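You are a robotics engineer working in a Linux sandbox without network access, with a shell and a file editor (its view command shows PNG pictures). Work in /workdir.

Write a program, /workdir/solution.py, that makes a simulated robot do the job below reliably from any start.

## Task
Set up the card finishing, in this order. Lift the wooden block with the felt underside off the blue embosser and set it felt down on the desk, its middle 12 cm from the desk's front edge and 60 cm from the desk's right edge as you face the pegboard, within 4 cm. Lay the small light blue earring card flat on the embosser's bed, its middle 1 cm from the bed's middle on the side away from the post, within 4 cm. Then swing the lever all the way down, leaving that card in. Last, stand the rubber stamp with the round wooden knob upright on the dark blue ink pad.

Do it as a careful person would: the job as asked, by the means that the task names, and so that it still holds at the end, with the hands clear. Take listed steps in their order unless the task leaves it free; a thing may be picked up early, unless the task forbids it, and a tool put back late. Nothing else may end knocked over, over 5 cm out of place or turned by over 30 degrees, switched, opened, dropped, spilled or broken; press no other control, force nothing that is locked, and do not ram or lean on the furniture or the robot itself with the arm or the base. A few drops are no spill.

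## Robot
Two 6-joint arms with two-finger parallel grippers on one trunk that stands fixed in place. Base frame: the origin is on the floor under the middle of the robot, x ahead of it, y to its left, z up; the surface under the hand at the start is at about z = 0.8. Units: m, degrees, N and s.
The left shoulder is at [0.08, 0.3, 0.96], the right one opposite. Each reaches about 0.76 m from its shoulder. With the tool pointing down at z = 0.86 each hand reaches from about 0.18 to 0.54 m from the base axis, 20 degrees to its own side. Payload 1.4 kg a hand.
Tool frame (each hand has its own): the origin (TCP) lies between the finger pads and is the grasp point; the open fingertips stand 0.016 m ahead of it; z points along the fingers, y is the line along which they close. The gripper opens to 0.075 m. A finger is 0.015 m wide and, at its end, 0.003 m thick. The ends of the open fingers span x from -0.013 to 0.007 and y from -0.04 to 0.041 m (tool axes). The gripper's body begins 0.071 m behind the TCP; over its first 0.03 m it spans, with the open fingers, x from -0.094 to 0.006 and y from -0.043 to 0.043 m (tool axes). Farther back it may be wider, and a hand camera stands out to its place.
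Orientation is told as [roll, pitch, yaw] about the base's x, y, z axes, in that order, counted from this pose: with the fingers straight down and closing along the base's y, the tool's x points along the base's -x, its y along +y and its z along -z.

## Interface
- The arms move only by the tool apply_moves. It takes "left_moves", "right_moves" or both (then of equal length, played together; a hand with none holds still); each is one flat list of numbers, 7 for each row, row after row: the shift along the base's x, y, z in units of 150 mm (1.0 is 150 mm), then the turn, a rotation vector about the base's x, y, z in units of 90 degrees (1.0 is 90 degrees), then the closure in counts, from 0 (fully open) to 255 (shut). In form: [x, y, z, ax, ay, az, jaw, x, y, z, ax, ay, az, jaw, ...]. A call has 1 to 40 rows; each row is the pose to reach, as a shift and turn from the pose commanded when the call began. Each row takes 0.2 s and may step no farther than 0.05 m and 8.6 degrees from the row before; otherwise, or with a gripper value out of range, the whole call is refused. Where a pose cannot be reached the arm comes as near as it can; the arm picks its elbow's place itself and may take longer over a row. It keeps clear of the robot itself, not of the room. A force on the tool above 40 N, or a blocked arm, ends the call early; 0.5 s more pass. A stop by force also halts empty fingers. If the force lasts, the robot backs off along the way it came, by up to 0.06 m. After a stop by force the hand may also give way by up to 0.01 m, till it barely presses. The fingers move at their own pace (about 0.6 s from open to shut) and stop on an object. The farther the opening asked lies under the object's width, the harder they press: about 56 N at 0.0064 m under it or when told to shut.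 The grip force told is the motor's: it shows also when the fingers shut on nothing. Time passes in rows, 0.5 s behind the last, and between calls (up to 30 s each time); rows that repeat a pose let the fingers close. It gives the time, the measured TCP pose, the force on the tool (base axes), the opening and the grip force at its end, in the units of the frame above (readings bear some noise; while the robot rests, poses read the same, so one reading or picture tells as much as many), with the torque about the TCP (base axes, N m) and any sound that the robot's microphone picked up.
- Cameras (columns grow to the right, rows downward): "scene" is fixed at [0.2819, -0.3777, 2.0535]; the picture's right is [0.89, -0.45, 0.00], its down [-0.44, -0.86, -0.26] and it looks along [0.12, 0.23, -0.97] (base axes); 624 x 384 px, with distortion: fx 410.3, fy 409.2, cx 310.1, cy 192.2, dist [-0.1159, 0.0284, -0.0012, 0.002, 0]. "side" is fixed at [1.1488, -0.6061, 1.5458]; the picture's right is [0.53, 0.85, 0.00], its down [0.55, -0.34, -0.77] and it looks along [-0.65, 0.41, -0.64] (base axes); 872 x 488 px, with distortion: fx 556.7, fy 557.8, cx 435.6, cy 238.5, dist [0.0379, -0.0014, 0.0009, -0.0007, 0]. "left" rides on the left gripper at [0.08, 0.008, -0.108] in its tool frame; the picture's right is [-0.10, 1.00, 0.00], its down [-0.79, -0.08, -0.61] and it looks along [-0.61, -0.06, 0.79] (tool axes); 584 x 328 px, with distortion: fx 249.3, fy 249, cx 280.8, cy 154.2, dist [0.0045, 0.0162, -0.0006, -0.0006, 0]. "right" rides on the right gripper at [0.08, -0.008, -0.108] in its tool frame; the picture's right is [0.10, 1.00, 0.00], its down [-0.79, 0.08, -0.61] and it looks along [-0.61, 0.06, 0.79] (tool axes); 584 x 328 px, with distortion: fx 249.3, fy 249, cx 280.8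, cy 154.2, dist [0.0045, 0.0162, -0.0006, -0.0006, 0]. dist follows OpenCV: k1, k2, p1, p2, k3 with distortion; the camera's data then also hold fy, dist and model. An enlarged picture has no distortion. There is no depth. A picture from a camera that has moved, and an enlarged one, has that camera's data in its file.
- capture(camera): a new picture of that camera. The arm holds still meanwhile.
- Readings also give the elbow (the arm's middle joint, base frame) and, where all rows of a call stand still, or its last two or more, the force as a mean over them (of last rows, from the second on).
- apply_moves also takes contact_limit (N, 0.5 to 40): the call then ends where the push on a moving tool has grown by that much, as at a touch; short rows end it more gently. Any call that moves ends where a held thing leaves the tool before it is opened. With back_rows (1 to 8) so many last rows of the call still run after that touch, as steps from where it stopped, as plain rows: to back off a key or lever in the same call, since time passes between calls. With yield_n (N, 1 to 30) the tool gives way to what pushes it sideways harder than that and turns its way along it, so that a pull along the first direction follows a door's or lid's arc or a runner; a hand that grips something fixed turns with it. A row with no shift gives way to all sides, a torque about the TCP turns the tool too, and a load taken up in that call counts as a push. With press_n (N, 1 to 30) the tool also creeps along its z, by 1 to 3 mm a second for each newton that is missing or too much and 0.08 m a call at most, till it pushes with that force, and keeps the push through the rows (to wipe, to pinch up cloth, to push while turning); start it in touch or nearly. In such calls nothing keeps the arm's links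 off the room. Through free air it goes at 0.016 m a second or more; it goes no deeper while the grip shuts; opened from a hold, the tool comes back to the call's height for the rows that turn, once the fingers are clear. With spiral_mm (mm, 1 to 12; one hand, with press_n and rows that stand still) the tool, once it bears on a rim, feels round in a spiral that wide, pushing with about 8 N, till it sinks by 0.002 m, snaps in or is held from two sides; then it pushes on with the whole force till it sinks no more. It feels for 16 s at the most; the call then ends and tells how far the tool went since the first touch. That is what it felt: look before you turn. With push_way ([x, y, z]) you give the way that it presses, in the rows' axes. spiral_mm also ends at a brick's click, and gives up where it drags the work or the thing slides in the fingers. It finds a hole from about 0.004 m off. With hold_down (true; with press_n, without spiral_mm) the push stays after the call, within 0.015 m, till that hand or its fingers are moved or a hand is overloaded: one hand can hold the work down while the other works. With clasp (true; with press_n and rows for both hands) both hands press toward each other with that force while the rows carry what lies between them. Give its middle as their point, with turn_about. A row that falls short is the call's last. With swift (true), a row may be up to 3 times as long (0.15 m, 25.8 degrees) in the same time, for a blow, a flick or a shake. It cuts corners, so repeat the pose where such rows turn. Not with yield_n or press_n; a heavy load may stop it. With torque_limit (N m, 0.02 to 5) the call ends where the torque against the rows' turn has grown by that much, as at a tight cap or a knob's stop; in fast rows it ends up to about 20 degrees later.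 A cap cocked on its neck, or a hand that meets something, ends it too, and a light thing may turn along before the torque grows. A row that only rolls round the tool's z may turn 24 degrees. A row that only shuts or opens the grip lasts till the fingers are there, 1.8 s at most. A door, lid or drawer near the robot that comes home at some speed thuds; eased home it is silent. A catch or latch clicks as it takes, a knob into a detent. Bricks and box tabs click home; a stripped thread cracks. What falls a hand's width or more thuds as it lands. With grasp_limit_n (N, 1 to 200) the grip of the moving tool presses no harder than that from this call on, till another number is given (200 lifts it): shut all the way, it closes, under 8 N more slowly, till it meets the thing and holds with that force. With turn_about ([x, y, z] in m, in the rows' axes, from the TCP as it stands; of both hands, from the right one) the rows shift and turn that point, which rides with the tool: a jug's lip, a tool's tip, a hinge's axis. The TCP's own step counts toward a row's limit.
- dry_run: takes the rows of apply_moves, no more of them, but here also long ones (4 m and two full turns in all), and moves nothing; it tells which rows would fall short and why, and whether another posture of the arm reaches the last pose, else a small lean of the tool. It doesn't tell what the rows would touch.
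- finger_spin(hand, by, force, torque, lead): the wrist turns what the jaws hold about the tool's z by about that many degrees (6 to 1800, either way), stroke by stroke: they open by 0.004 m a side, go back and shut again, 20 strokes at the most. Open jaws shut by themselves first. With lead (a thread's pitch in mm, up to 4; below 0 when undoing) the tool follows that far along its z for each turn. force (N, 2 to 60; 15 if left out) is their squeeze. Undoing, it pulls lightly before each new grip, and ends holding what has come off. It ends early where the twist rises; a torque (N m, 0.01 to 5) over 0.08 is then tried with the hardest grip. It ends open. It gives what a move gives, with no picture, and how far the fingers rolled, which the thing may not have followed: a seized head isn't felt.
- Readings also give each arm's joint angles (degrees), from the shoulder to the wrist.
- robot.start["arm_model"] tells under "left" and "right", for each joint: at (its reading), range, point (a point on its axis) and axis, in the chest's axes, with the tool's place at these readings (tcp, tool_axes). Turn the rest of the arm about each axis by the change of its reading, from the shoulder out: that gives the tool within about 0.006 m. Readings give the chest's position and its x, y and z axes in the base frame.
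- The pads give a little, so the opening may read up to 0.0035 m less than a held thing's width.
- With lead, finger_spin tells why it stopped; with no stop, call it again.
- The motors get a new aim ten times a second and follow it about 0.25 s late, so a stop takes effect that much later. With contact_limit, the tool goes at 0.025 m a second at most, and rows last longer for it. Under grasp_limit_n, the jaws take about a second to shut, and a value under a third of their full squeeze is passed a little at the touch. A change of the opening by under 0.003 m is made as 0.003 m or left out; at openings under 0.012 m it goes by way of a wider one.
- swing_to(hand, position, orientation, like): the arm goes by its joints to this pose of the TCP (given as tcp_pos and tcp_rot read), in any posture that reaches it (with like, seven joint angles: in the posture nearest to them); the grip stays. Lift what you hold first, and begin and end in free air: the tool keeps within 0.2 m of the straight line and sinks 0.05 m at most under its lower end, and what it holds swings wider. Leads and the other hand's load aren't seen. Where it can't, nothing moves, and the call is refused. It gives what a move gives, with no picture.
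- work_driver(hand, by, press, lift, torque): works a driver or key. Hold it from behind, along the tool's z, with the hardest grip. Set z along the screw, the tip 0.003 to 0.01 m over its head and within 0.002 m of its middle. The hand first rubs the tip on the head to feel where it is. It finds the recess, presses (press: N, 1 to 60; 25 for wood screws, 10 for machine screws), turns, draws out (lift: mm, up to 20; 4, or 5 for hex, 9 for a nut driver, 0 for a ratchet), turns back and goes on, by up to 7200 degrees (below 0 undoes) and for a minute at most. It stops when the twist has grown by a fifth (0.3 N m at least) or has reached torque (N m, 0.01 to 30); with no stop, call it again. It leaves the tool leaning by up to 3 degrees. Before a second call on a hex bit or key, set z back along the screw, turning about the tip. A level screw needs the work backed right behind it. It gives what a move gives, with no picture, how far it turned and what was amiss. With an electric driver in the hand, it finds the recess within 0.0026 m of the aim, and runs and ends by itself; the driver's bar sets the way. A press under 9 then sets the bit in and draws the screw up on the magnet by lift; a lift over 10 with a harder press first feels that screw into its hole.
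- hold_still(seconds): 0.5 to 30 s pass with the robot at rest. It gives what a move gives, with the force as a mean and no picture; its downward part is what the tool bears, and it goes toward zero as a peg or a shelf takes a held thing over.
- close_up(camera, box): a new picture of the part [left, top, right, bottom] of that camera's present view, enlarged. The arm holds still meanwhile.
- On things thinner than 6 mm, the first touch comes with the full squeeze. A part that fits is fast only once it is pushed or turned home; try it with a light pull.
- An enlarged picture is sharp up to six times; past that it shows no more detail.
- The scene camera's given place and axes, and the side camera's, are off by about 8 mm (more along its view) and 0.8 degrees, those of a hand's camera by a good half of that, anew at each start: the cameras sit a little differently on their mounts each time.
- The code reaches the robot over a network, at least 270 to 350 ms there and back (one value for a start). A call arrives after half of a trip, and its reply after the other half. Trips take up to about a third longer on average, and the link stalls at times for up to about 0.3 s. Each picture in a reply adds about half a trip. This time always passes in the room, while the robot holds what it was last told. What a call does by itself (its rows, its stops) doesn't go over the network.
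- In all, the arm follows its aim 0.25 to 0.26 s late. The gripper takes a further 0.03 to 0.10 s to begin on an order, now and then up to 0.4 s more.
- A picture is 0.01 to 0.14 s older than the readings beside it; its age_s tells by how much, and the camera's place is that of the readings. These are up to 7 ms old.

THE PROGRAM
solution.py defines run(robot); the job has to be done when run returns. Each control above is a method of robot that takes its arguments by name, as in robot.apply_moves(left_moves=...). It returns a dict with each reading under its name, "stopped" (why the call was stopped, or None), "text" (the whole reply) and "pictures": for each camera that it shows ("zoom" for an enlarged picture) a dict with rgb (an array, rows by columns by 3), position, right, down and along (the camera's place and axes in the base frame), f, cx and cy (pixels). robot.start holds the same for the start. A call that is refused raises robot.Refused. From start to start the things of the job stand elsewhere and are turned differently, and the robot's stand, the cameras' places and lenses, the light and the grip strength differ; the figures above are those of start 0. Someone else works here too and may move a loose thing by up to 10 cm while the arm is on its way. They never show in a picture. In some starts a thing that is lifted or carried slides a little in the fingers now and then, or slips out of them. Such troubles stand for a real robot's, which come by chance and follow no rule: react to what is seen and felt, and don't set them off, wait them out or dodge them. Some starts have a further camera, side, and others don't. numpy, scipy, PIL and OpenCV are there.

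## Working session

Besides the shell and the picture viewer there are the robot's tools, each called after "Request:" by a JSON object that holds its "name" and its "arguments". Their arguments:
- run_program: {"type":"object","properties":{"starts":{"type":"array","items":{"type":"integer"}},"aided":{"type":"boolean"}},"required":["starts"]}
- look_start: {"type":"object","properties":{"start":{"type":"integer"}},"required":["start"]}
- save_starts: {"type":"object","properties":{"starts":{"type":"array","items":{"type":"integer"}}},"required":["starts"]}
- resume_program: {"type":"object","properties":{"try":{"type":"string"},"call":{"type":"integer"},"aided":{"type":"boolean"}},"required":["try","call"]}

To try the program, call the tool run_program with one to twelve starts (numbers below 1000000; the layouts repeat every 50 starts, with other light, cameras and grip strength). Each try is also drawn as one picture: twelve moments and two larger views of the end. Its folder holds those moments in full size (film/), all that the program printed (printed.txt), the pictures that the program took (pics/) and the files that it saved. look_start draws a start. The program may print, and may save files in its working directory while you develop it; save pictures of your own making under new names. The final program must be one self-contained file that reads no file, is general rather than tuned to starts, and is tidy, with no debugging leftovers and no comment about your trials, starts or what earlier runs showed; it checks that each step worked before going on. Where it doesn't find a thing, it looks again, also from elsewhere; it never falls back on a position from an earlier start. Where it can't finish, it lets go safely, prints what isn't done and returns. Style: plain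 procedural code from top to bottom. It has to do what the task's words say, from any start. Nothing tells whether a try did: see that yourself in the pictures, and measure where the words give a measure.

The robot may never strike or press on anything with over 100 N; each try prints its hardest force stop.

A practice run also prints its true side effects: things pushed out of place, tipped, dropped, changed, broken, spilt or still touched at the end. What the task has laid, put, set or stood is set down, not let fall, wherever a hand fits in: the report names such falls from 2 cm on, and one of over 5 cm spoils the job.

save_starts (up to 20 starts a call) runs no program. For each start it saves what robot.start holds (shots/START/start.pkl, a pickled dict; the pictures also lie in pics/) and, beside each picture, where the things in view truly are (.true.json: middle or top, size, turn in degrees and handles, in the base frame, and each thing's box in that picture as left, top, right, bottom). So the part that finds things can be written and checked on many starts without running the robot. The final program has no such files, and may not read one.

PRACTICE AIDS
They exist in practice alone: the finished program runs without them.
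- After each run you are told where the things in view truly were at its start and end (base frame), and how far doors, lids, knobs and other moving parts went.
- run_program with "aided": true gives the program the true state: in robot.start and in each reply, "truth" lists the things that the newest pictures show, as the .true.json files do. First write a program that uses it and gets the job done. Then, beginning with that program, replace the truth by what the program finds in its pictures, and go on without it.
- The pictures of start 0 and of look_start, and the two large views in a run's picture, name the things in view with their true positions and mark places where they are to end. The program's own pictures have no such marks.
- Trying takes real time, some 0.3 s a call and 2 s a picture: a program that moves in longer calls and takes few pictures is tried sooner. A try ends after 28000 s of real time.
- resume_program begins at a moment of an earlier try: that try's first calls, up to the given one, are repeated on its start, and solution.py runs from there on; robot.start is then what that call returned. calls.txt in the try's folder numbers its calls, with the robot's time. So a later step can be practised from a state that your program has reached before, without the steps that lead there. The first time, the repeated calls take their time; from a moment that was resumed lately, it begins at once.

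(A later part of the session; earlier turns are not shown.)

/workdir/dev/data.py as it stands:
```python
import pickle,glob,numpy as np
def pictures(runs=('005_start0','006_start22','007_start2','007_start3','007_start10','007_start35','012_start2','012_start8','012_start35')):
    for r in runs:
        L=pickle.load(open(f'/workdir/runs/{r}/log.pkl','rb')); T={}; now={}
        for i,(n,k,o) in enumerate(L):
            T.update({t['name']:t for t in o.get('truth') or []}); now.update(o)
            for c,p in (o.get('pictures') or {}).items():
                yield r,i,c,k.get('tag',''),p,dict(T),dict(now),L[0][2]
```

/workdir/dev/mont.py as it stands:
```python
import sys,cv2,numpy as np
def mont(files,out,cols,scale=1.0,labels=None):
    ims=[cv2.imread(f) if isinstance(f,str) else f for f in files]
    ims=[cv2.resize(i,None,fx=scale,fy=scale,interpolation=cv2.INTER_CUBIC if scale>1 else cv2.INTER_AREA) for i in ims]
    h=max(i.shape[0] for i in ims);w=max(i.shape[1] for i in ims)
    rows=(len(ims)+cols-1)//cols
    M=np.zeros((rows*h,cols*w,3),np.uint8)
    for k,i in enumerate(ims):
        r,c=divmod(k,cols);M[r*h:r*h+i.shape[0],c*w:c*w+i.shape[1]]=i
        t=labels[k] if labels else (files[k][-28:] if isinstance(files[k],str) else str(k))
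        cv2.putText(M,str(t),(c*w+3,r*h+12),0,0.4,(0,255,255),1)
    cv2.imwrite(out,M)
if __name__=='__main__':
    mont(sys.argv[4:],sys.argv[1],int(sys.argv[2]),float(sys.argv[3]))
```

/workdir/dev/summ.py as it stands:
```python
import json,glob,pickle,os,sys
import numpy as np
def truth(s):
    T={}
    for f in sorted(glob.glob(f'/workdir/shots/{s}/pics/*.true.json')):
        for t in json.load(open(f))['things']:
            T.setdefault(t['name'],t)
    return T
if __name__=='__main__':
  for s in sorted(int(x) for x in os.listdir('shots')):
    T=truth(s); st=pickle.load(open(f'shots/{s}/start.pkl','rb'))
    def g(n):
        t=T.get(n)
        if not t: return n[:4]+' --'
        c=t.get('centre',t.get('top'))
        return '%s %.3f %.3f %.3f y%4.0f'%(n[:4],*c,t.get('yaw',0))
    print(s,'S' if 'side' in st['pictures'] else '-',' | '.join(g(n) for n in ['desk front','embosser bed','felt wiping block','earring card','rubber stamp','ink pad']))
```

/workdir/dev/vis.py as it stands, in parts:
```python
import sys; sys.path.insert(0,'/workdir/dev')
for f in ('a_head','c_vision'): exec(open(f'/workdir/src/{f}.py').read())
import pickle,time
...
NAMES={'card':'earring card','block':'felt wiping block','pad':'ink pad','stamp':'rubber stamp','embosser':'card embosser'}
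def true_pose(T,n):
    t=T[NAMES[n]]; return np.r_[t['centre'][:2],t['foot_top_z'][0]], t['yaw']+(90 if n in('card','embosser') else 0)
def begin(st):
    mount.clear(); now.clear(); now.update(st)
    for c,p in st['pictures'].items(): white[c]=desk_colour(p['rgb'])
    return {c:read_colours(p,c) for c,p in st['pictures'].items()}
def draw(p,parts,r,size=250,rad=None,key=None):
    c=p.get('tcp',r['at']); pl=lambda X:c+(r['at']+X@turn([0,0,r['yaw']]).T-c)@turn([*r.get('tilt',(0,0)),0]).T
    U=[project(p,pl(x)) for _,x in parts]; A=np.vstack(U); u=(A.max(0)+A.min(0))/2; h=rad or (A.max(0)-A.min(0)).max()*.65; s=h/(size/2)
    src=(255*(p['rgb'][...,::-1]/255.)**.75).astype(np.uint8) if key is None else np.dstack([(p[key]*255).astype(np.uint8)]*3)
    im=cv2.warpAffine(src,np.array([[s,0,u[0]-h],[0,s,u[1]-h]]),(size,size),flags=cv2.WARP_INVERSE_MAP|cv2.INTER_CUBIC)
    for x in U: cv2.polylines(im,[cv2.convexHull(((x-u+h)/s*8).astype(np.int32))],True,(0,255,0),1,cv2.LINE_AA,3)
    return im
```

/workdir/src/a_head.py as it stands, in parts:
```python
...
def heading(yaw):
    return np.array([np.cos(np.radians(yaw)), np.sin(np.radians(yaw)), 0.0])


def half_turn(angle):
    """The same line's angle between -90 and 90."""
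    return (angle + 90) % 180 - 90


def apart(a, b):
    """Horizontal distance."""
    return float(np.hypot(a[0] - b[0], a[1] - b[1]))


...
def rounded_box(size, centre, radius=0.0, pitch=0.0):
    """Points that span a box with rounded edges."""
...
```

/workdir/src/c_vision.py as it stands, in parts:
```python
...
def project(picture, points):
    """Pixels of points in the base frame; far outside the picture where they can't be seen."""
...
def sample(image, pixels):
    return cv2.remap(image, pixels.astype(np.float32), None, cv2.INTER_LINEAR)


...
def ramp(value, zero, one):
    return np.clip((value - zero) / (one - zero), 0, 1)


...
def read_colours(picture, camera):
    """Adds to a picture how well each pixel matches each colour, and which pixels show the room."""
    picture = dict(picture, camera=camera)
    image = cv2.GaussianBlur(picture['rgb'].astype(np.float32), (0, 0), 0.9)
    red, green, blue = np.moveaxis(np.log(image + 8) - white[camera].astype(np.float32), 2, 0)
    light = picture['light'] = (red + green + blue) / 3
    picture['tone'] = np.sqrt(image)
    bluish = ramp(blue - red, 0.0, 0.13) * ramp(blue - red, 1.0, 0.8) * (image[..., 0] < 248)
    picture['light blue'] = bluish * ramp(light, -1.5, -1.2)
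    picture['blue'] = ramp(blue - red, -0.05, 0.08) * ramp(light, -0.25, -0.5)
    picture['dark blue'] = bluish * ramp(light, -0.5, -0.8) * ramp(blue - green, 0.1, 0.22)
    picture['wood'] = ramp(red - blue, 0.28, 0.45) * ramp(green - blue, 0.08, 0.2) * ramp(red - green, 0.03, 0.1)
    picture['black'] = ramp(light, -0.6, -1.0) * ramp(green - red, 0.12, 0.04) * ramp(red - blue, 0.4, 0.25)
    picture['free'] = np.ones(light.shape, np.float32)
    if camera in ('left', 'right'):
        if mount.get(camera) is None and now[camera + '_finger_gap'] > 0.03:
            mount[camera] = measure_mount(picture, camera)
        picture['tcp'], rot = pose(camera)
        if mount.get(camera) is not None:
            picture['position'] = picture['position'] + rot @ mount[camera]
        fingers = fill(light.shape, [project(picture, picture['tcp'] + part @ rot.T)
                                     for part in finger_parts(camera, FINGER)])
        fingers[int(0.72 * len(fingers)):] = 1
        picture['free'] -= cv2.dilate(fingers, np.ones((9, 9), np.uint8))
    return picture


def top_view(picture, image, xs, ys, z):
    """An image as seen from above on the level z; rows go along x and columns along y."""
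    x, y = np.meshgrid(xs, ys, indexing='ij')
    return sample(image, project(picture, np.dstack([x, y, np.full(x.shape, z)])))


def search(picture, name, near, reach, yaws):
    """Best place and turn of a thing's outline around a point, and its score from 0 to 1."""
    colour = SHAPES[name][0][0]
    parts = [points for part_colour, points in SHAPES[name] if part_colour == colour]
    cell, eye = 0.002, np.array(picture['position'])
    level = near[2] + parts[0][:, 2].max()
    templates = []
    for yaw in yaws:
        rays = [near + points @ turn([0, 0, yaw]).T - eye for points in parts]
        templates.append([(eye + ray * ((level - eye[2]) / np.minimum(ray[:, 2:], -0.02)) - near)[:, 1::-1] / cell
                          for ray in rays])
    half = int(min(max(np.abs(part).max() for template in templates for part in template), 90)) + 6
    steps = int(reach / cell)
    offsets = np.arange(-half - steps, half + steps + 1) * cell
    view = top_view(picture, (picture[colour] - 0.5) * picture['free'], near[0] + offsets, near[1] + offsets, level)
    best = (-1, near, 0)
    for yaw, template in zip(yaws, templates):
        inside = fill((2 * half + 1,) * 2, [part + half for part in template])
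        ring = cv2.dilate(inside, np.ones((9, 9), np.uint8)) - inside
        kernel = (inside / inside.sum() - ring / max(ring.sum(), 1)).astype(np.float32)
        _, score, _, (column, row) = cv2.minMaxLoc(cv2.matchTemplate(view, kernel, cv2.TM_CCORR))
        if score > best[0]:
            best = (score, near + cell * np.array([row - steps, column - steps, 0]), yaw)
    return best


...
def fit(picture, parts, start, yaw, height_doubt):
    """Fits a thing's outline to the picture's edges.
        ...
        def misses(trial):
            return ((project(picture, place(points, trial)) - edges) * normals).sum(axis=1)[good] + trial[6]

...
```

View /workdir/dev/m1.png

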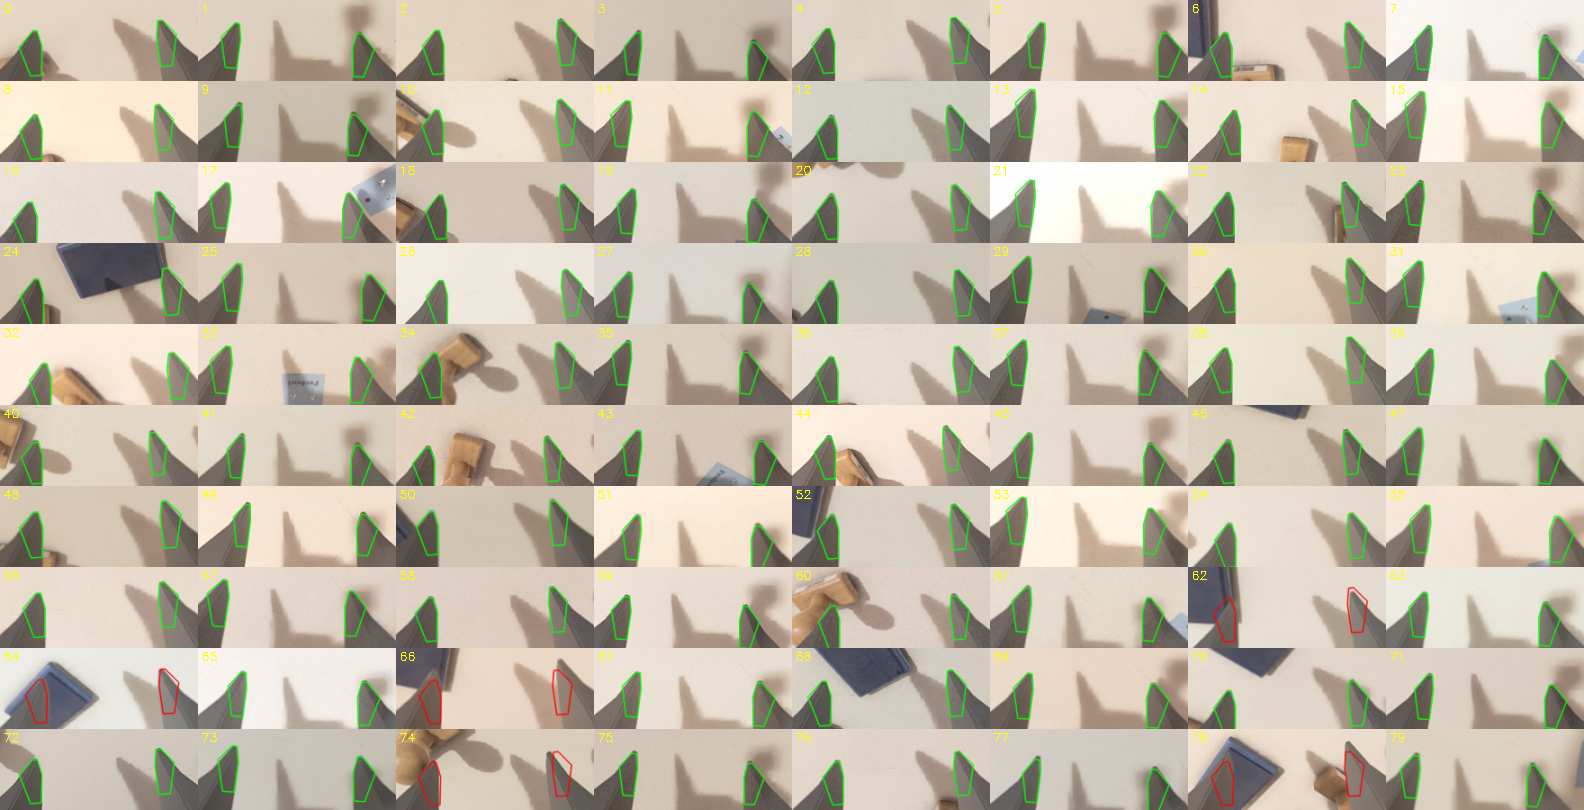

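```bash
cd /workdir; python3 - <<'E'
s=open('src/c_vision.py').read()
s=s.replace('''    steps = int(reach / cell)
    offsets = np.arange(-half - steps, half + steps + 1) * cell
    view = top_view(picture, (picture[colour] - 0.5) * picture['free'], near[0] + offsets, near[1] + offsets, level)
''','''    steps = (np.ones(2) * reach / cell).astype(int)
    xs, ys = (near[i] + cell * np.arange(-half - steps[i], half + steps[i] + 1) for i in (0, 1))
    view = top_view(picture, (picture[colour] - 0.5) * picture['free'], xs, ys, level)
''').replace("[row - steps, column - steps, 0]","[row - steps[0], column - steps[1], 0]")
s+='''def locate(picture, name, near, reach, height_doubt=0.008):
    """The thing's place ('at', under its middle) and 'yaw' in a picture, or None."""
    yaws = np.arange(-40, 41, 5) if name == 'embosser' else np.arange(-90, 90, 7.5)
    score, start, yaw = search(picture, name, np.asarray(near, float), reach, yaws)
    if apart(start, near) > 0.02:
        score, start, yaw = search(picture, name, start, 0.02, yaws)
    found = fit(picture, SHAPES[name], start, yaw, height_doubt) if score > 0.3 else None
    if found:
        found['score'] = score
    return found


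def desk_edge(picture, start, way, length, reach):
    """The desk's straight edge near a line, which has the desk on its left.

    Gives a point of the edge and its direction, or None.
    """
    along, across = np.arange(0, length, 0.004), np.arange(-reach, reach, 0.001)
    inward = np.cross(UP, way)
    pixels = project(picture, start + along[:, None, None] * way + across[:, None] * inward)
    light, free = sample(picture['light'], pixels), sample(picture['free'], pixels) > 0.99
    rise = np.zeros(light.shape)
    rise[:, 4:-4] = np.tanh((light[:, 8:] - light[:, :-8]) / 0.7) * (free[:, 8:] & free[:, :-8])
    rise *= np.roll(light, -8, axis=1) > -0.9
    rows, best = np.arange(len(along))[:, None], (0, None)
    for slope in np.arange(-0.1, 0.1, 0.002 / length):
        columns = np.arange(len(across)) + np.round(slope * (along - length / 2) / 0.001).astype(int)[:, None]
        columns = columns.clip(0, len(across) - 1)
        total = rise[rows, columns].sum(axis=0)
        if total.max() > best[0]:
            best = (total.max(), columns[:, total.argmax()])
    if best[0] < 12:
        return None
    columns = (best[1][:, None] + np.arange(-5, 6)).clip(1, len(across) - 2)
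    shine = np.exp(light)
    steepness = np.maximum(shine[rows, columns + 1] - shine[rows, columns - 1], 1e-6) ** 3
    offsets = (steepness * across[columns]).sum(axis=1) / steepness.sum(axis=1)
    good = rise[rows[:, 0], best[1]] > 0.4
    middle = along[good].mean()
    offset, slope = least_squares(lambda line: (line[0] + line[1] * (along - middle) - offsets)[good],
                                  [np.median(offsets[good]), 0], loss='soft_l1', f_scale=0.001).x
    return start + middle * way + offset * inward, (way + slope * inward) / np.hypot(1, slope)


'''
open('src/c_vision.py','w').write(s)
E
cat > dev/e2.py <<'E'
exec(open('/workdir/dev/vis.py').read())
ims=[];lab=[]
for s in range(40):
    st=pickle.load(open(f'/workdir/shots/{s}/start.pkl','rb')); p=begin(st)['scene']; T=truth(s); t0=time.time()
    d=T['desk front']['top']; e=d[0]-.14
    f=desk_edge(p,np.array([.3,.6,.8]),heading(-90),1.3,.2); r=desk_edge(p,np.array([f[0][0]+.02,-.85,.8]),np.cross(UP,f[1]),.35,.25)
    E=locate(p,'embosser',[f[0][0]+.2,0,.8],(.16,.35)); off=E['at']-true_pose(T,'embosser')[0]
    out='%2d off %s front %4.0f %4.1f right %s |'%(s,off[:2]*1e3,(f[0][0]+f[1][0]/f[1][1]*(E['at'][1]-f[0][1])-off[0]-e)*1e3,np.degrees(np.arctan2(f[1][0],-f[1][1])),'--' if r is None else '%4.0f'%((np.cross(UP,f[1])@np.cross(E['at']-r[0],UP)*1-.85)*1e3))
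    for n,near,reach in (('embosser',None,0),('block',E['at']+[0,0,.012],.08),('card',[f[0][0]+.16,-.15,.8],(.16,.45)),('pad',[f[0][0]+.16,.15,.8],(.16,.4)),('stamp',[f[0][0]+.16,.3,.8],(.16,.25))):
        r=E if near is None else locate(p,n,near,reach)
        if NAMES[n] not in T: out+=' %s hidden(%s)'%(n[:2],'%.2f %.2f'%(r['score'],r['agree']) if r else '-'); continue
        a,y=true_pose(T,n)
        if r is None: out+=' %s NONE'%n[:2]; bad=True; r=dict(at=a+off,yaw=y)
        else:
            bad=apart(r['at']-off,a)>.012 or abs(half_turn(r['yaw']-y))>8 or r['score']<.5
            out+=' %s %3.0f %3.0f %.2f %.2f%s'%(n[:2],apart(r['at']-off,a)*1e3,half_turn(r['yaw']-y),r['score'],r['agree'],'!' if bad else ' ')
        if bad or s==2: ims+=[draw(p,SHAPES[n],r,150,30),draw(p,SHAPES[n],dict(at=a+off,yaw=y),150,30,SHAPES[n][0][0])]; lab+=['%d %s'%(s,n),'']
    print(out)
mont(ims[:60],'/workdir/dev/m1.png',10,1,lab)
E
time python3 dev/e2.py
```

```text
 0 off [3.  0.6] front   -3  0.1 right -- | em   0   0 0.59 0.80  bl   3  -1 0.79 0.98  ca   1  -0 0.83 0.98  pa   0   0 0.77 0.92  st   1   3 0.78 0.84 
 1 off [-11.8   2.3] front   -4  0.1 right    1 | em   0  -1 0.64 0.84  bl   1  -0 0.70 0.80  ca   3   1 0.83 1.00  pa   3  -1 0.82 0.98  st   1   1 0.76 0.97 
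 2 off [-14.7   7.9] front   -3 -0.4 right   -1 | em   0   1 0.62 0.90  bl   3   0 0.63 0.98  ca   3  -1 0.87 1.00  pa   3  -1 0.83 0.98  st   5  20 0.71 0.93!
 3 off [ -2.7 -28.6] front  -19 -0.6 right    8 | em   0  -1 0.65 0.83  bl   4   0 0.75 0.92  ca   2   1 0.83 0.94  pa   2  -0 0.82 1.00  st  25 -86 0.49 0.78!
 4 off [ 4.5 16.4] front   -0 -0.2 right  -11 | em   0  -0 0.63 0.70  bl   2   3 0.77 0.98  ca   2  -0 0.77 1.00  pa   2  -1 0.79 0.97  st   3  -1 0.75 1.00 
 5 off [ 0.7 -0.1] front    1  0.1 right   -5 | em   0   0 0.52 0.76  bl   3   7 0.73 1.00  ca   4   3 0.76 0.83  pa   1   1 0.77 0.95  st   3  -5 0.67 0.95 
 6 off [ 11.1 -14.3] front    1 -0.4 right    8 | em   0  -1 0.65 0.73  bl   2   1 0.52 0.67  ca   3   1 0.78 1.00  pa   3  -1 0.77 0.95  st   4  -1 0.71 1.00 
 7 off [-5.6  2.7] front   -1 -0.7 right    0 | em   0  -1 0.62 0.88  bl   1  -1 0.85 0.98  ca   3  -1 0.84 0.97  pa   4  -1 0.79 0.97  st  14 -23 0.56 0.80!
 8 off [ 6.1 19.6] front   -4 -0.1 right    2 | em   0   1 0.64 0.77  bl   2   2 0.88 1.00  ca   3   2 0.72 1.00  pa   3   1 0.83 0.97  st   6   0 0.77 1.00 
 9 off [  8.5 -26.7] front    0  0.2 right   14 | em   0   1 0.55 0.80  bl   1   4 0.66 1.00  ca   1  -2 0.75 0.97  pa   1  -1 0.75 1.00  st   3  -2 0.70 0.95 
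10 off [19.3 -5.9] front   -6  0.3 right   18 | em   0   0 0.57 0.80  bl   3   2 0.78 0.98  ca 288  81 0.49 0.75! pa   4  -0 0.76 0.97  st   8  -2 0.73 1.00 
11 off [ -8.1 -11.3] front   -4 -0.2 right   16 | em   0   0 0.63 0.83  bl   7   7 0.41 0.77! ca   5   0 0.80 1.00  pa   1   0 0.75 0.97  st 272 -88 0.45 0.78!
12 off [-5.6  0.9] front   -1 -0.5 right   -6 | em   0  -0 0.59 0.89  bl   3  -0 0.67 0.98  ca   3  -0 0.78 0.98  pa   2  -0 0.40 0.69! st   2  -7 0.69 0.84 
13 off [-5.5 17.9] front    0  0.1 right  -19 | em   0   0 0.66 0.83  bl   3   0 0.74 1.00  ca 256  60 0.86 1.00! pa   2   0 0.77 0.94  st   1  -3 0.79 0.96 
14 off [-12.   13.5] front    0  0.3 right   -5 | em   0  -0 0.55 0.78  bl   2   3 0.69 0.98  ca   4   0 0.70 0.94  pa   1  -1 0.75 0.97  st   2  -3 0.68 0.89 
15 off [-7.7  1.5] front   -0  0.7 right   -2 | em   0   1 0.56 0.73  bl   2   1 0.80 1.00  ca   9  -1 0.73 0.73  pa   2   1 0.76 1.00  st   1  -5 0.74 1.00 
16 off [2.5 0.3] front    3 -1.0 right   -9 | em   0  -1 0.55 0.78  bl   1  -1 0.76 0.84  ca  14  89 0.67 0.67! pa   7  -2 0.77 0.92  st  10  -1 0.64 0.85 
17 off [-6.  12.8] front   -7  0.4 right   -9 | em   0  -0 0.66 0.82  bl   3   1 0.78 0.94  ca   2   1 0.64 0.98  pa   0   0 0.80 1.00  st  18  65 0.41 0.30!
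18 off [-0.5 12.1] front   -5 -0.3 right    4 | em   0  -0 0.65 0.84  bl   4  -0 0.76 0.98  ca 188  76 0.82 0.83! pa   2  -0 0.83 1.00  st   3   2 0.82 0.90 
19 off [12.2 21.3] front    3 -0.5 right  -19 | em   0  -1 0.52 0.73  bl   1   1 0.58 0.72  ca   6  -1 0.52 0.89  pa   7  -1 0.74 0.97  st   6  -4 0.80 0.89 Traceback (most recent call last):
  File "/workdir/dev/e2.py", line 7, in <module>
    E=locate(p,'embosser',[f[0][0]+.2,0,.8],(.16,.35)); off=E['at']-true_pose(T,'embosser')[0]
                                                                    ~~~~~~~~~^^^^^^^^^^^^^^
  File "<string>", line 10, in true_pose
KeyError: 'card embosser'

real	0m15.936s
user	0m14.776s
sys	0m0.761s
```

View /workdir/dev/m1.png

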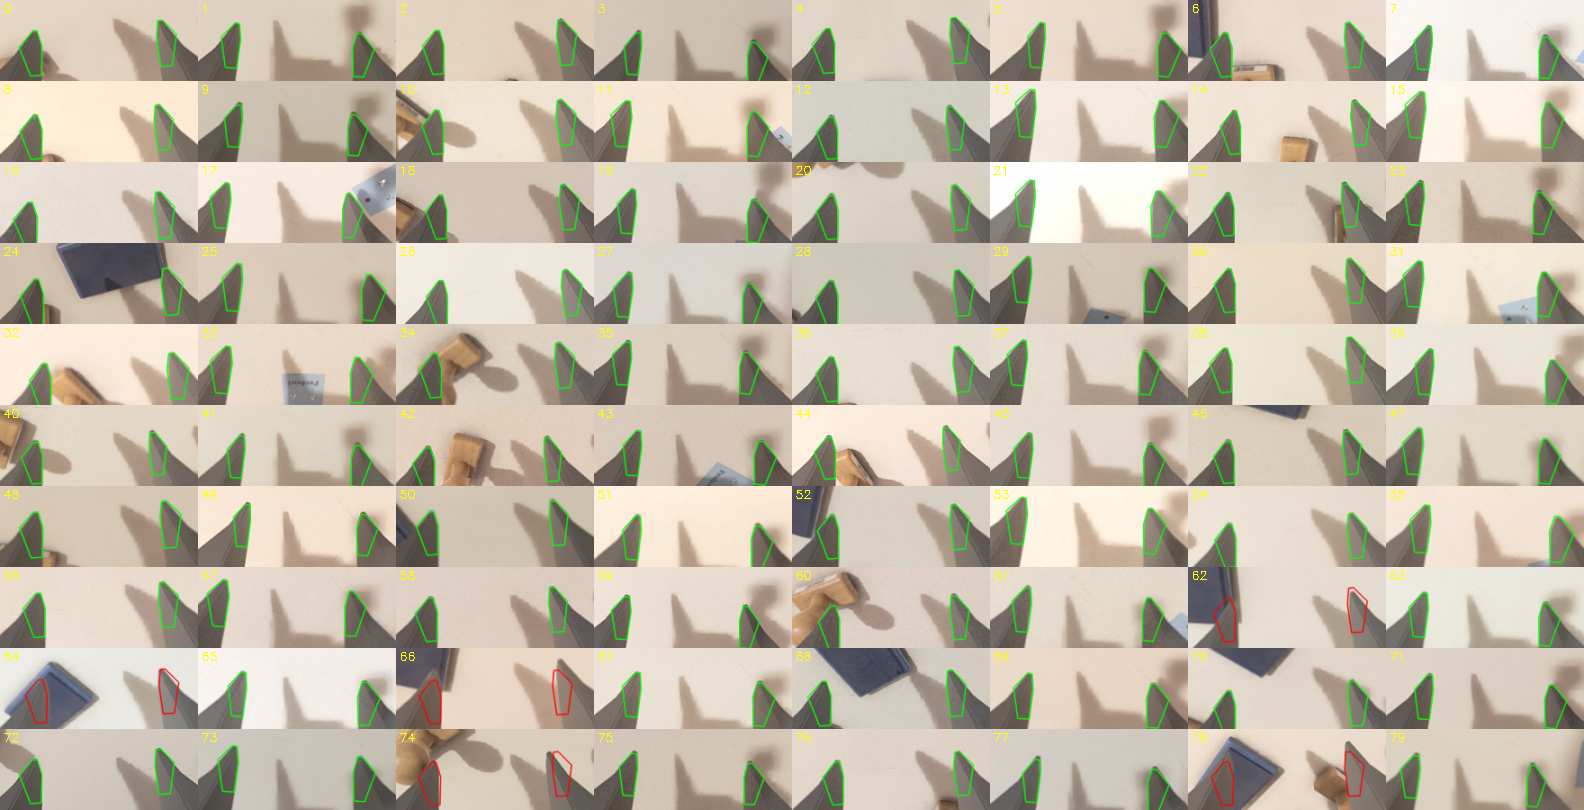

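```bash
cd /workdir; python3 - <<'E'
s=open('dev/vis.py').read()
s=s.replace("def true_pose(T,n):\n","def true_pose(T,n):\n    if n=='embosser' and NAMES[n] not in T: t=T['embosser bed']; return np.r_[t['top'][:2],.8]+[.005,0,0],0\n")
open('dev/vis.py','w').write(s)
s=open('dev/e2.py').read()
s=s.replace("    print(out)","    if '!' in out or 'NONE' in out or 'hid' in out or '--' in out: print(out) if s>19 else 0").replace("bad or s==2","bad")
open('dev/e2.py','w').write(s)
E
time python3 dev/e2.py
```

```text
20 off [ 1.5 20.3] front   -2  0.5 right   -6 | em hidden(0.64 0.77) bl   3   1 0.84 1.00  ca   1   1 0.82 0.98  pa   1   0 0.79 1.00  st   2  -1 0.80 0.99 
21 off [ 0.9 -1.6] front   -4  0.1 right    3 | em   0   0 0.66 0.80  bl   2   2 0.84 1.00  ca   2   1 0.70 0.86  pa   3   0 0.81 1.00  st NONE
22 off [  2.6 -12.6] front   -1 -0.6 right    2 | em hidden(0.63 0.70) bl   3   1 0.85 1.00  ca   1  -1 0.76 1.00  pa   2  -1 0.78 0.98  st   3   0 0.69 0.98 
25 off [10.1 10.9] front  -21 -0.2 right   -1 | em   0   0 0.62 0.71  bl   3  -2 0.76 0.98  ca 267  41 0.68 0.86! pa   2   1 0.81 1.00  st   2   1 0.72 0.95 
29 off [ 1.  11.4] front   -1  0.1 right  -13 | em   0   0 0.67 0.77  bl   3   2 0.66 0.83  ca 234 -72 0.79 0.86! pa   3  -1 0.79 0.95  st   2   3 0.65 0.85 
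33 off [ -4.5 -32.2] front   -2 -0.7 right   16 | em   0  -0 0.54 0.74  bl   3   4 0.76 1.00  ca   3  -2 0.75 0.92  pa  18  89 0.51 0.52! st   3  -7 0.69 1.00 
36 off [17.9  6.9] front    1  0.2 right   -4 | em hidden(0.64 0.81) bl   1   2 0.79 0.98  ca   1   0 0.87 1.00  pa   3  -0 0.81 0.97  st   1   9 0.79 0.79!
38 off [-11.6 -18.6] front   -4 -0.6 right    4 | em   0  -0 0.61 0.70  bl   3   1 0.68 1.00  ca 232  54 0.75 0.91! pa   3  -1 0.79 0.98  st   2  -1 0.66 0.95 
39 off [3.  2.5] front   -1 -0.3 right    6 | em   0   1 0.67 0.83  bl NONE ca   4  -1 0.81 0.98  pa   3   0 0.55 0.59  st  13 -45 0.31 0.57!
real	0m29.960s
user	0m28.312s
sys	0m1.141s
```

View /workdir/dev/m1.png

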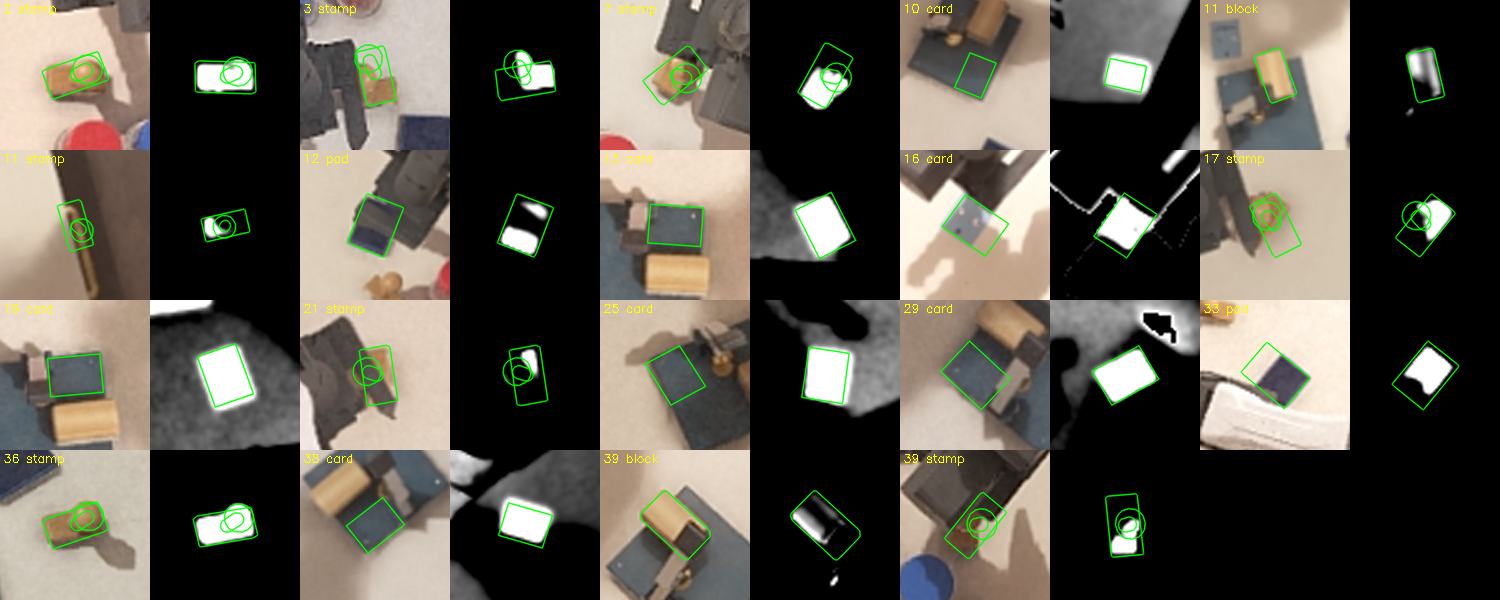

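```bash
cd /workdir; python3 - <<'E'
s=open('src/c_vision.py').read()
s=s.replace("bluish = ramp(blue - red, 0.0, 0.13)","bluish = ramp(blue - red, -0.08, 0.25)")
s=s.replace("ramp(red - blue, 0.28, 0.45) * ramp(green - blue, 0.08, 0.2) * ramp(red - green, 0.03, 0.1)","ramp(red - blue, 0.2, 0.45) * ramp(green - blue, 0.06, 0.18) * ramp(red - green, 0.02, 0.07)")
open('src/c_vision.py','w').write(s)
E
cat > dev/e3.py <<'E'
exec(open('/workdir/dev/vis.py').read())
ims=[];lab=[]; cur=None; rng=np.random.default_rng(0)
want=dict(a.split('=') for a in sys.argv[2:]); runs=None
for r,i,c,tag,p,T,nw,st in pictures():
    if r!=cur: begin(st); cur=r
    if tag not in want or c not in('left','right'): continue
    now.update(nw); n=want[tag]; p=read_colours(p,c); a,y=true_pose(T,n)
    u=project(p,a)
    if not(0<u[0]<584 and 0<u[1]<230): continue
    t0=time.time(); f=locate(p,n,a+np.r_[rng.uniform(-.03,.03,2),0],.1); dt=time.time()-t0
    if f is None: print(r,i,tag,'NONE'); f=dict(at=a,yaw=y); lab.append('%s %d NONE'%(r[9:],i))
    else:
        lab.append('%s %d s%.2f a%.2f v%.2f'%(r[9:],i,f['score'],f['agree'],f['visible']))
        if sys.argv[1]=='v': print(r[9:],i,tag,(f['at']-a)*1e3,'yaw %.0f'%half_turn(f['yaw']-y),'tilt',f['tilt'],'b%.1f'%f['bias'])
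    ims.append(draw(p,SHAPES[n],f,200))
mont(ims[:48],'/workdir/dev/m1.png',8,1,lab)
E
time python3 dev/e3.py v block=block stamp=stamp
```

```text
22 8 block [ -4.8 -12.1  -6.2] yaw -2 tilt [-1.1  3.3] b-0.2
22 10 block [ 0.6 -7.9 -8.8] yaw -1 tilt [-1.1  5.5] b-0.1
22 12 block [-3.1 15.6 -9.1] yaw 5 tilt [-4.5  0.9] b-0.1
22 21 block [-4.4  6.  -3.8] yaw -1 tilt [2.  3.7] b-0.0
2 14 block [ -1.  -12.1  -1.2] yaw -1 tilt [-2.5  1.5] b-0.1
2 16 block [ 0.5  0.5 -5.7] yaw 1 tilt [-3.4  0. ] b-0.1
2 26 block [-2.7  4.6 -6.1] yaw 2 tilt [-2.4  0.8] b-0.2
2 56 stamp [ 0.9  3.9 -1.9] yaw -12 tilt [-1.6  4. ] b0.2
2 58 stamp [-3.4  2.3 -1.3] yaw -3 tilt [0.5 0.6] b0.2
2 60 stamp [-4.2  3.3 -1.2] yaw -2 tilt [ 1.  -0.5] b0.2
3 14 block [ 0.7 -5.5  5.3] yaw -3 tilt [-0.5 -0.1] b0.2
3 16 block [-0.6  6.   1.7] yaw -0 tilt [-0.8  0.2] b0.0
3 26 block [-4.3  2.9 -4.6] yaw -1 tilt [ 0.  -1.3] b-0.0
3 56 stamp [ 1.2  0.3 -5.9] yaw -0 tilt [-0.2 -4.5] b0.3
3 58 stamp [-1.1  0.2 -3.4] yaw -0 tilt [ 0.1 -6. ] b0.3
3 60 stamp [-5.  -0.6  2.1] yaw -2 tilt [-2.  1.] b0.0
10 14 block [-3.8 -8.7  0.9] yaw 2 tilt [0.9 0.2] b0.0
10 16 block [-1.6  5.5  0.5] yaw 2 tilt [-2.3 -1.4] b-0.0
10 26 block [-0.6  5.5 -3.1] yaw 2 tilt [ 0.7 -0.1] b-0.0
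10 56 stamp [-3.6 -2.4  0.6] yaw -6 tilt [-0.7 -2.9] b-0.1
10 58 stamp [-5.1 -1.9  1.6] yaw -7 tilt [-0.9 -3.7] b-0.1
10 60 stamp [-4.7 -1.7  0.9] yaw -6 tilt [-0.7 -5.1] b-0.1
35 14 block [-2.8 -2.2  6.6] yaw 2 tilt [ 1.1 -1.5] b0.2
35 16 block [-0.8  8.2  3.9] yaw 3 tilt [ 0.6 -2.1] b-0.0
35 26 block [ 1.5  3.1 -1.9] yaw 2 tilt [ 0.8 -1.8] b-0.1
35 56 stamp [-5.4  4.1 -1.1] yaw -5 tilt [1.2 4.5] b-0.2
35 58 stamp [-6.2  3.1 -4.3] yaw 2 tilt [2.3 1.2] b0.0
35 60 stamp [-5.1  3.9 -5.7] yaw 2 tilt [ 2.2 -0.3] b0.1
2 2 block [-1.6 -5.  -7.5] yaw 2 tilt [-1.6  1.6] b-0.3
2 4 block [ 1.5 -1.2 -6. ] yaw 1 tilt [-3.4 -0.4] b-0.1
2 6 block [ 2.5  1.7 -7.5] yaw 1 tilt [-2.2  1.3] b-0.0
2 15 block [-4.1  3.7 -7.1] yaw 0 tilt [-1.8 -0.7] b-0.1
8 2 block [-3.8  3.4 -5.2] yaw 5 tilt [0.2 0.7] b-0.2
8 4 block [-0.6  3.8 -2.1] yaw 3 tilt [-0.3 -1.9] b0.0
8 6 block [ 1.4  7.1 -2.5] yaw 3 tilt [-0.1 -2. ] b-0.0
8 15 block [ 0.3  5.4 -3.8] yaw 4 tilt [ 0.7 -0.6] b-0.0
35 2 block [-4.6  7.1 -0.8] yaw 5 tilt [ 1.8 -0.9] b0.1
35 4 block [-0.1  4.5  1.6] yaw 3 tilt [ 2.3 -2.7] b0.0
35 6 block [-0.4 10.   2.8] yaw 3 tilt [ 1.8 -1.3] b0.0
35 15 block [-1.8  4.  -1.9] yaw 2 tilt [ 0.9 -4.1] b-0.1
real	0m5.860s
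user	0m5.513s
sys	0m0.412s
```

View /workdir/dev/m1.png

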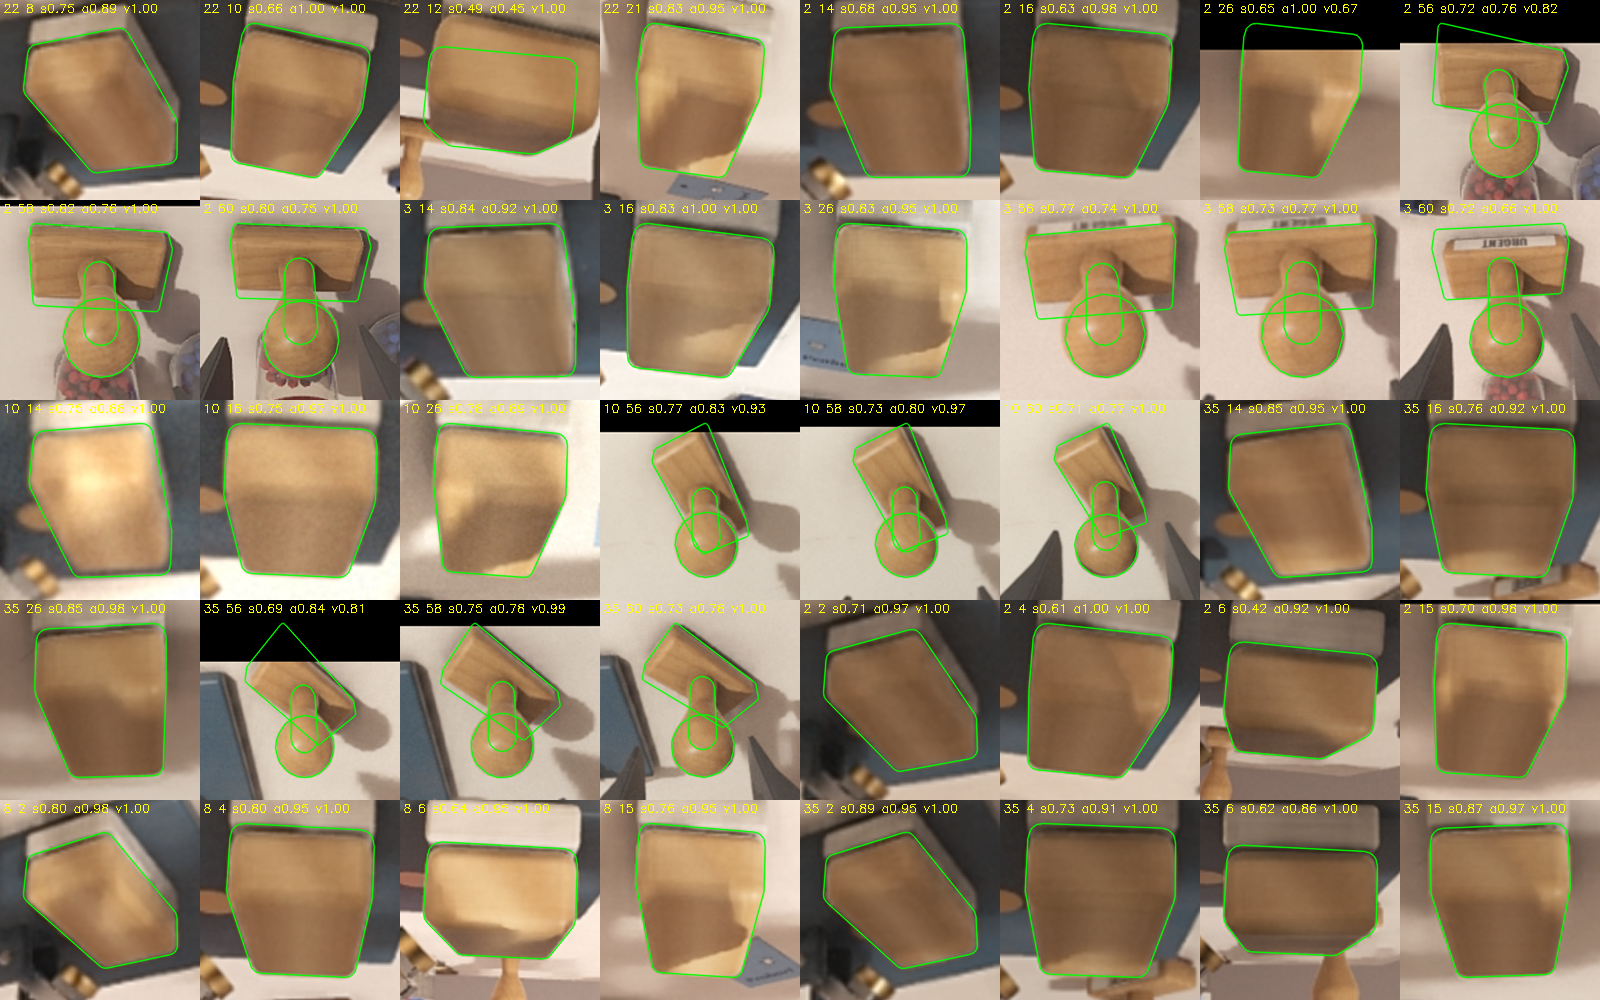

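```bash
cd /workdir; cat > dev/e4.py <<'E'
src=open('/workdir/dev/vis.py').read().replace("exec(open(f'/workdir/src/{f}.py').read())","exec(open(f'/workdir/src/{f}.py').read().replace('agree=agreeing / visible,','agree=agreeing / visible, soft=np.exp(-(misses(state)/1.2)**2).sum()/visible,'))")
exec(src)
which=sys.argv[1]; D=[]; cur=None
for r,i,c,tag,p,T,nw,st in pictures(('007_start2','007_start3','007_start10','007_start35','012_start2','012_start8','012_start35','011_start2')[:7]):
    if r!=cur: begin(st); cur=r
    if c not in('left','right') or tag not in (('stamp',) if which=='stamp' else ('lever','after','bed')): continue
    now.update(nw); p=read_colours(p,c); a,y=true_pose(T,which); f=locate(p,which,a,.03)
    if f and f['visible']>.4: D.append((p,a,f,r[9:]+' %d'%i))
if which=='stamp':
    x=np.array([.058,.028,.014,.014,.030,.063,.012]); st=np.ones(7)*.002
    mk=lambda x:[('wood',rounded_box(x[:3],(0,0,x[3]),.002)),('wood',rounded_box([x[4]]*3,(0,0,x[5]),x[4]/2)),('wood',rounded_box((x[6],x[6],.05),(0,0,.038),x[6]/2))]
else:
    x=np.array([.032,.030,.011,-.0062,.1215,50,.003]); st=np.array([.004,.002,.002,.003,.003,5,.001])
    mk=lambda x:[SHAPES['embosser'][0],('black',rounded_box(x[:3],(x[3],0,x[4]),x[6],x[5]))]
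def ev(x):
    F=[fit(p,mk(x),f['at'],f['yaw'],.008) for p,a,f,_ in D]; return np.mean([f['soft'] if f else 0 for f in F]),F
b,F=ev(x); print(len(D),b)
for rnd in range(int(sys.argv[2])):
    for j in range(len(x)):
        for sg in(1,-1):
            while True:
                y=x.copy(); y[j]+=sg*st[j]; v,G=ev(y)
                if v>b+.001: b,x,F=v,y,G
                else: break
    st/=1.6; print(b,[round(float(v),4) for v in x])
for (p,a,_,l),f in zip(D,F): print(l,(f['at']-a)*1e3,f['tilt'],'%.2f'%f['agree'],end=' | ')
mont([draw(p,mk(x),f,260) for (p,a,_,l),f in zip(D,F)][:18],'/workdir/dev/m_%s.png'%which,6,1,[d[3] for d in D])
E
(OMP_NUM_THREADS=1 python3 dev/e4.py stamp 3 > /tmp/a.txt &  OMP_NUM_THREADS=1 python3 dev/e4.py embosser 0; wait; cat /tmp/a.txt)
```

```text
20 0.7041414781981701
2 28 [ 2.7 -4.3 -2.9] [-2.8  1.6] 0.91 | 2 30 [-11.1 -13.    2. ] [4.7 2. ] 0.24 | 2 32 [-32.4   1.1  -0.4] [2.5 0.4] 0.17 | 2 51 [ 5.2 -6.6 -2. ] [-2.8  1.5] 0.91 | 3 28 [1.  1.5 0.8] [ 2.  -0.2] 0.90 | 3 30 [1.4 1.8 4.5] [1.9 0.5] 0.83 | 3 32 [-0.3  4.1  4.8] [1.8 0.5] 0.82 | 3 37 [3.9 1.4 2.3] [ 2.6 -0. ] 0.78 | 3 51 [ 0.6 -0.1  1.3] [ 2.1 -0.5] 0.90 | 10 28 [-0.6  2.5 -1.5] [-1.4  0.7] 0.92 | 10 30 [-0.5  2.3 -4. ] [-1.3 -0.7] 0.89 | 10 32 [-1.1  4.4 -3.2] [-1.8 -0.4] 0.82 | 10 51 [ 1.2  1.2 -0.1] [-1.4  0.9] 0.91 | 35 28 [-4.3  8.8  3.7] [ 0.6 -1.2] 0.91 | 35 30 [-5.9  4.8  4.5] [-0.8 -3.8] 0.85 | 35 32 [-6.9  7.   5.6] [-1.  -3.5] 0.86 | 35 37 [3.4 2.7 5.4] [-0.6  0.1] 0.85 | 35 51 [-1.2  7.2  4.7] [ 0.5 -0.9] 0.92 | 2 22 [ 5.1  4.8 -1. ] [0.8 2.6] 0.81 | 8 22 [ 1.9  1.7 -1.8] [-2.1 -0.3] 0.92 | 12 0.8101346072874415
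0.8204496758214019 [0.058, 0.028, 0.012, 0.014, 0.03, 0.063, 0.014]
0.8410465002200344 [0.058, 0.0293, 0.0108, 0.0128, 0.03, 0.063, 0.014]
0.8410465002200344 [0.058, 0.0293, 0.0108, 0.0128, 0.03, 0.063, 0.014]
2 56 [-5.4  3.2  3.3] [-0.9  1.9] 0.97 | 2 58 [-5.7  3.3  2.3] [-0.7  2. ] 0.96 | 2 60 [-6.8  3.7  0.9] [-0.7  1. ] 0.95 | 3 56 [-7.5  0.4  4.2] [-0.  -5.7] 0.87 | 3 58 [-7.8  0.9  4.8] [-0.1 -6.3] 0.85 | 3 60 [-5.2 -0.5  2.7] [ 0.2 -2.8] 0.82 | 10 56 [-3.3 -1.6  2.2] [-1.3 -1. ] 0.96 | 10 58 [-4.2 -1.4  2.3] [-1.4 -1.3] 0.97 | 10 60 [-4.3 -1.7  0.3] [-1.3 -1.8] 0.99 | 35 56 [-6.9  3.8 -0.9] [1.6 3.3] 1.00 | 35 58 [-6.5  3.7 -2.7] [1.9 3.3] 1.00 | 35 60 [-6.   4.2 -5.1] [1.6 2.5] 0.97 | 
```

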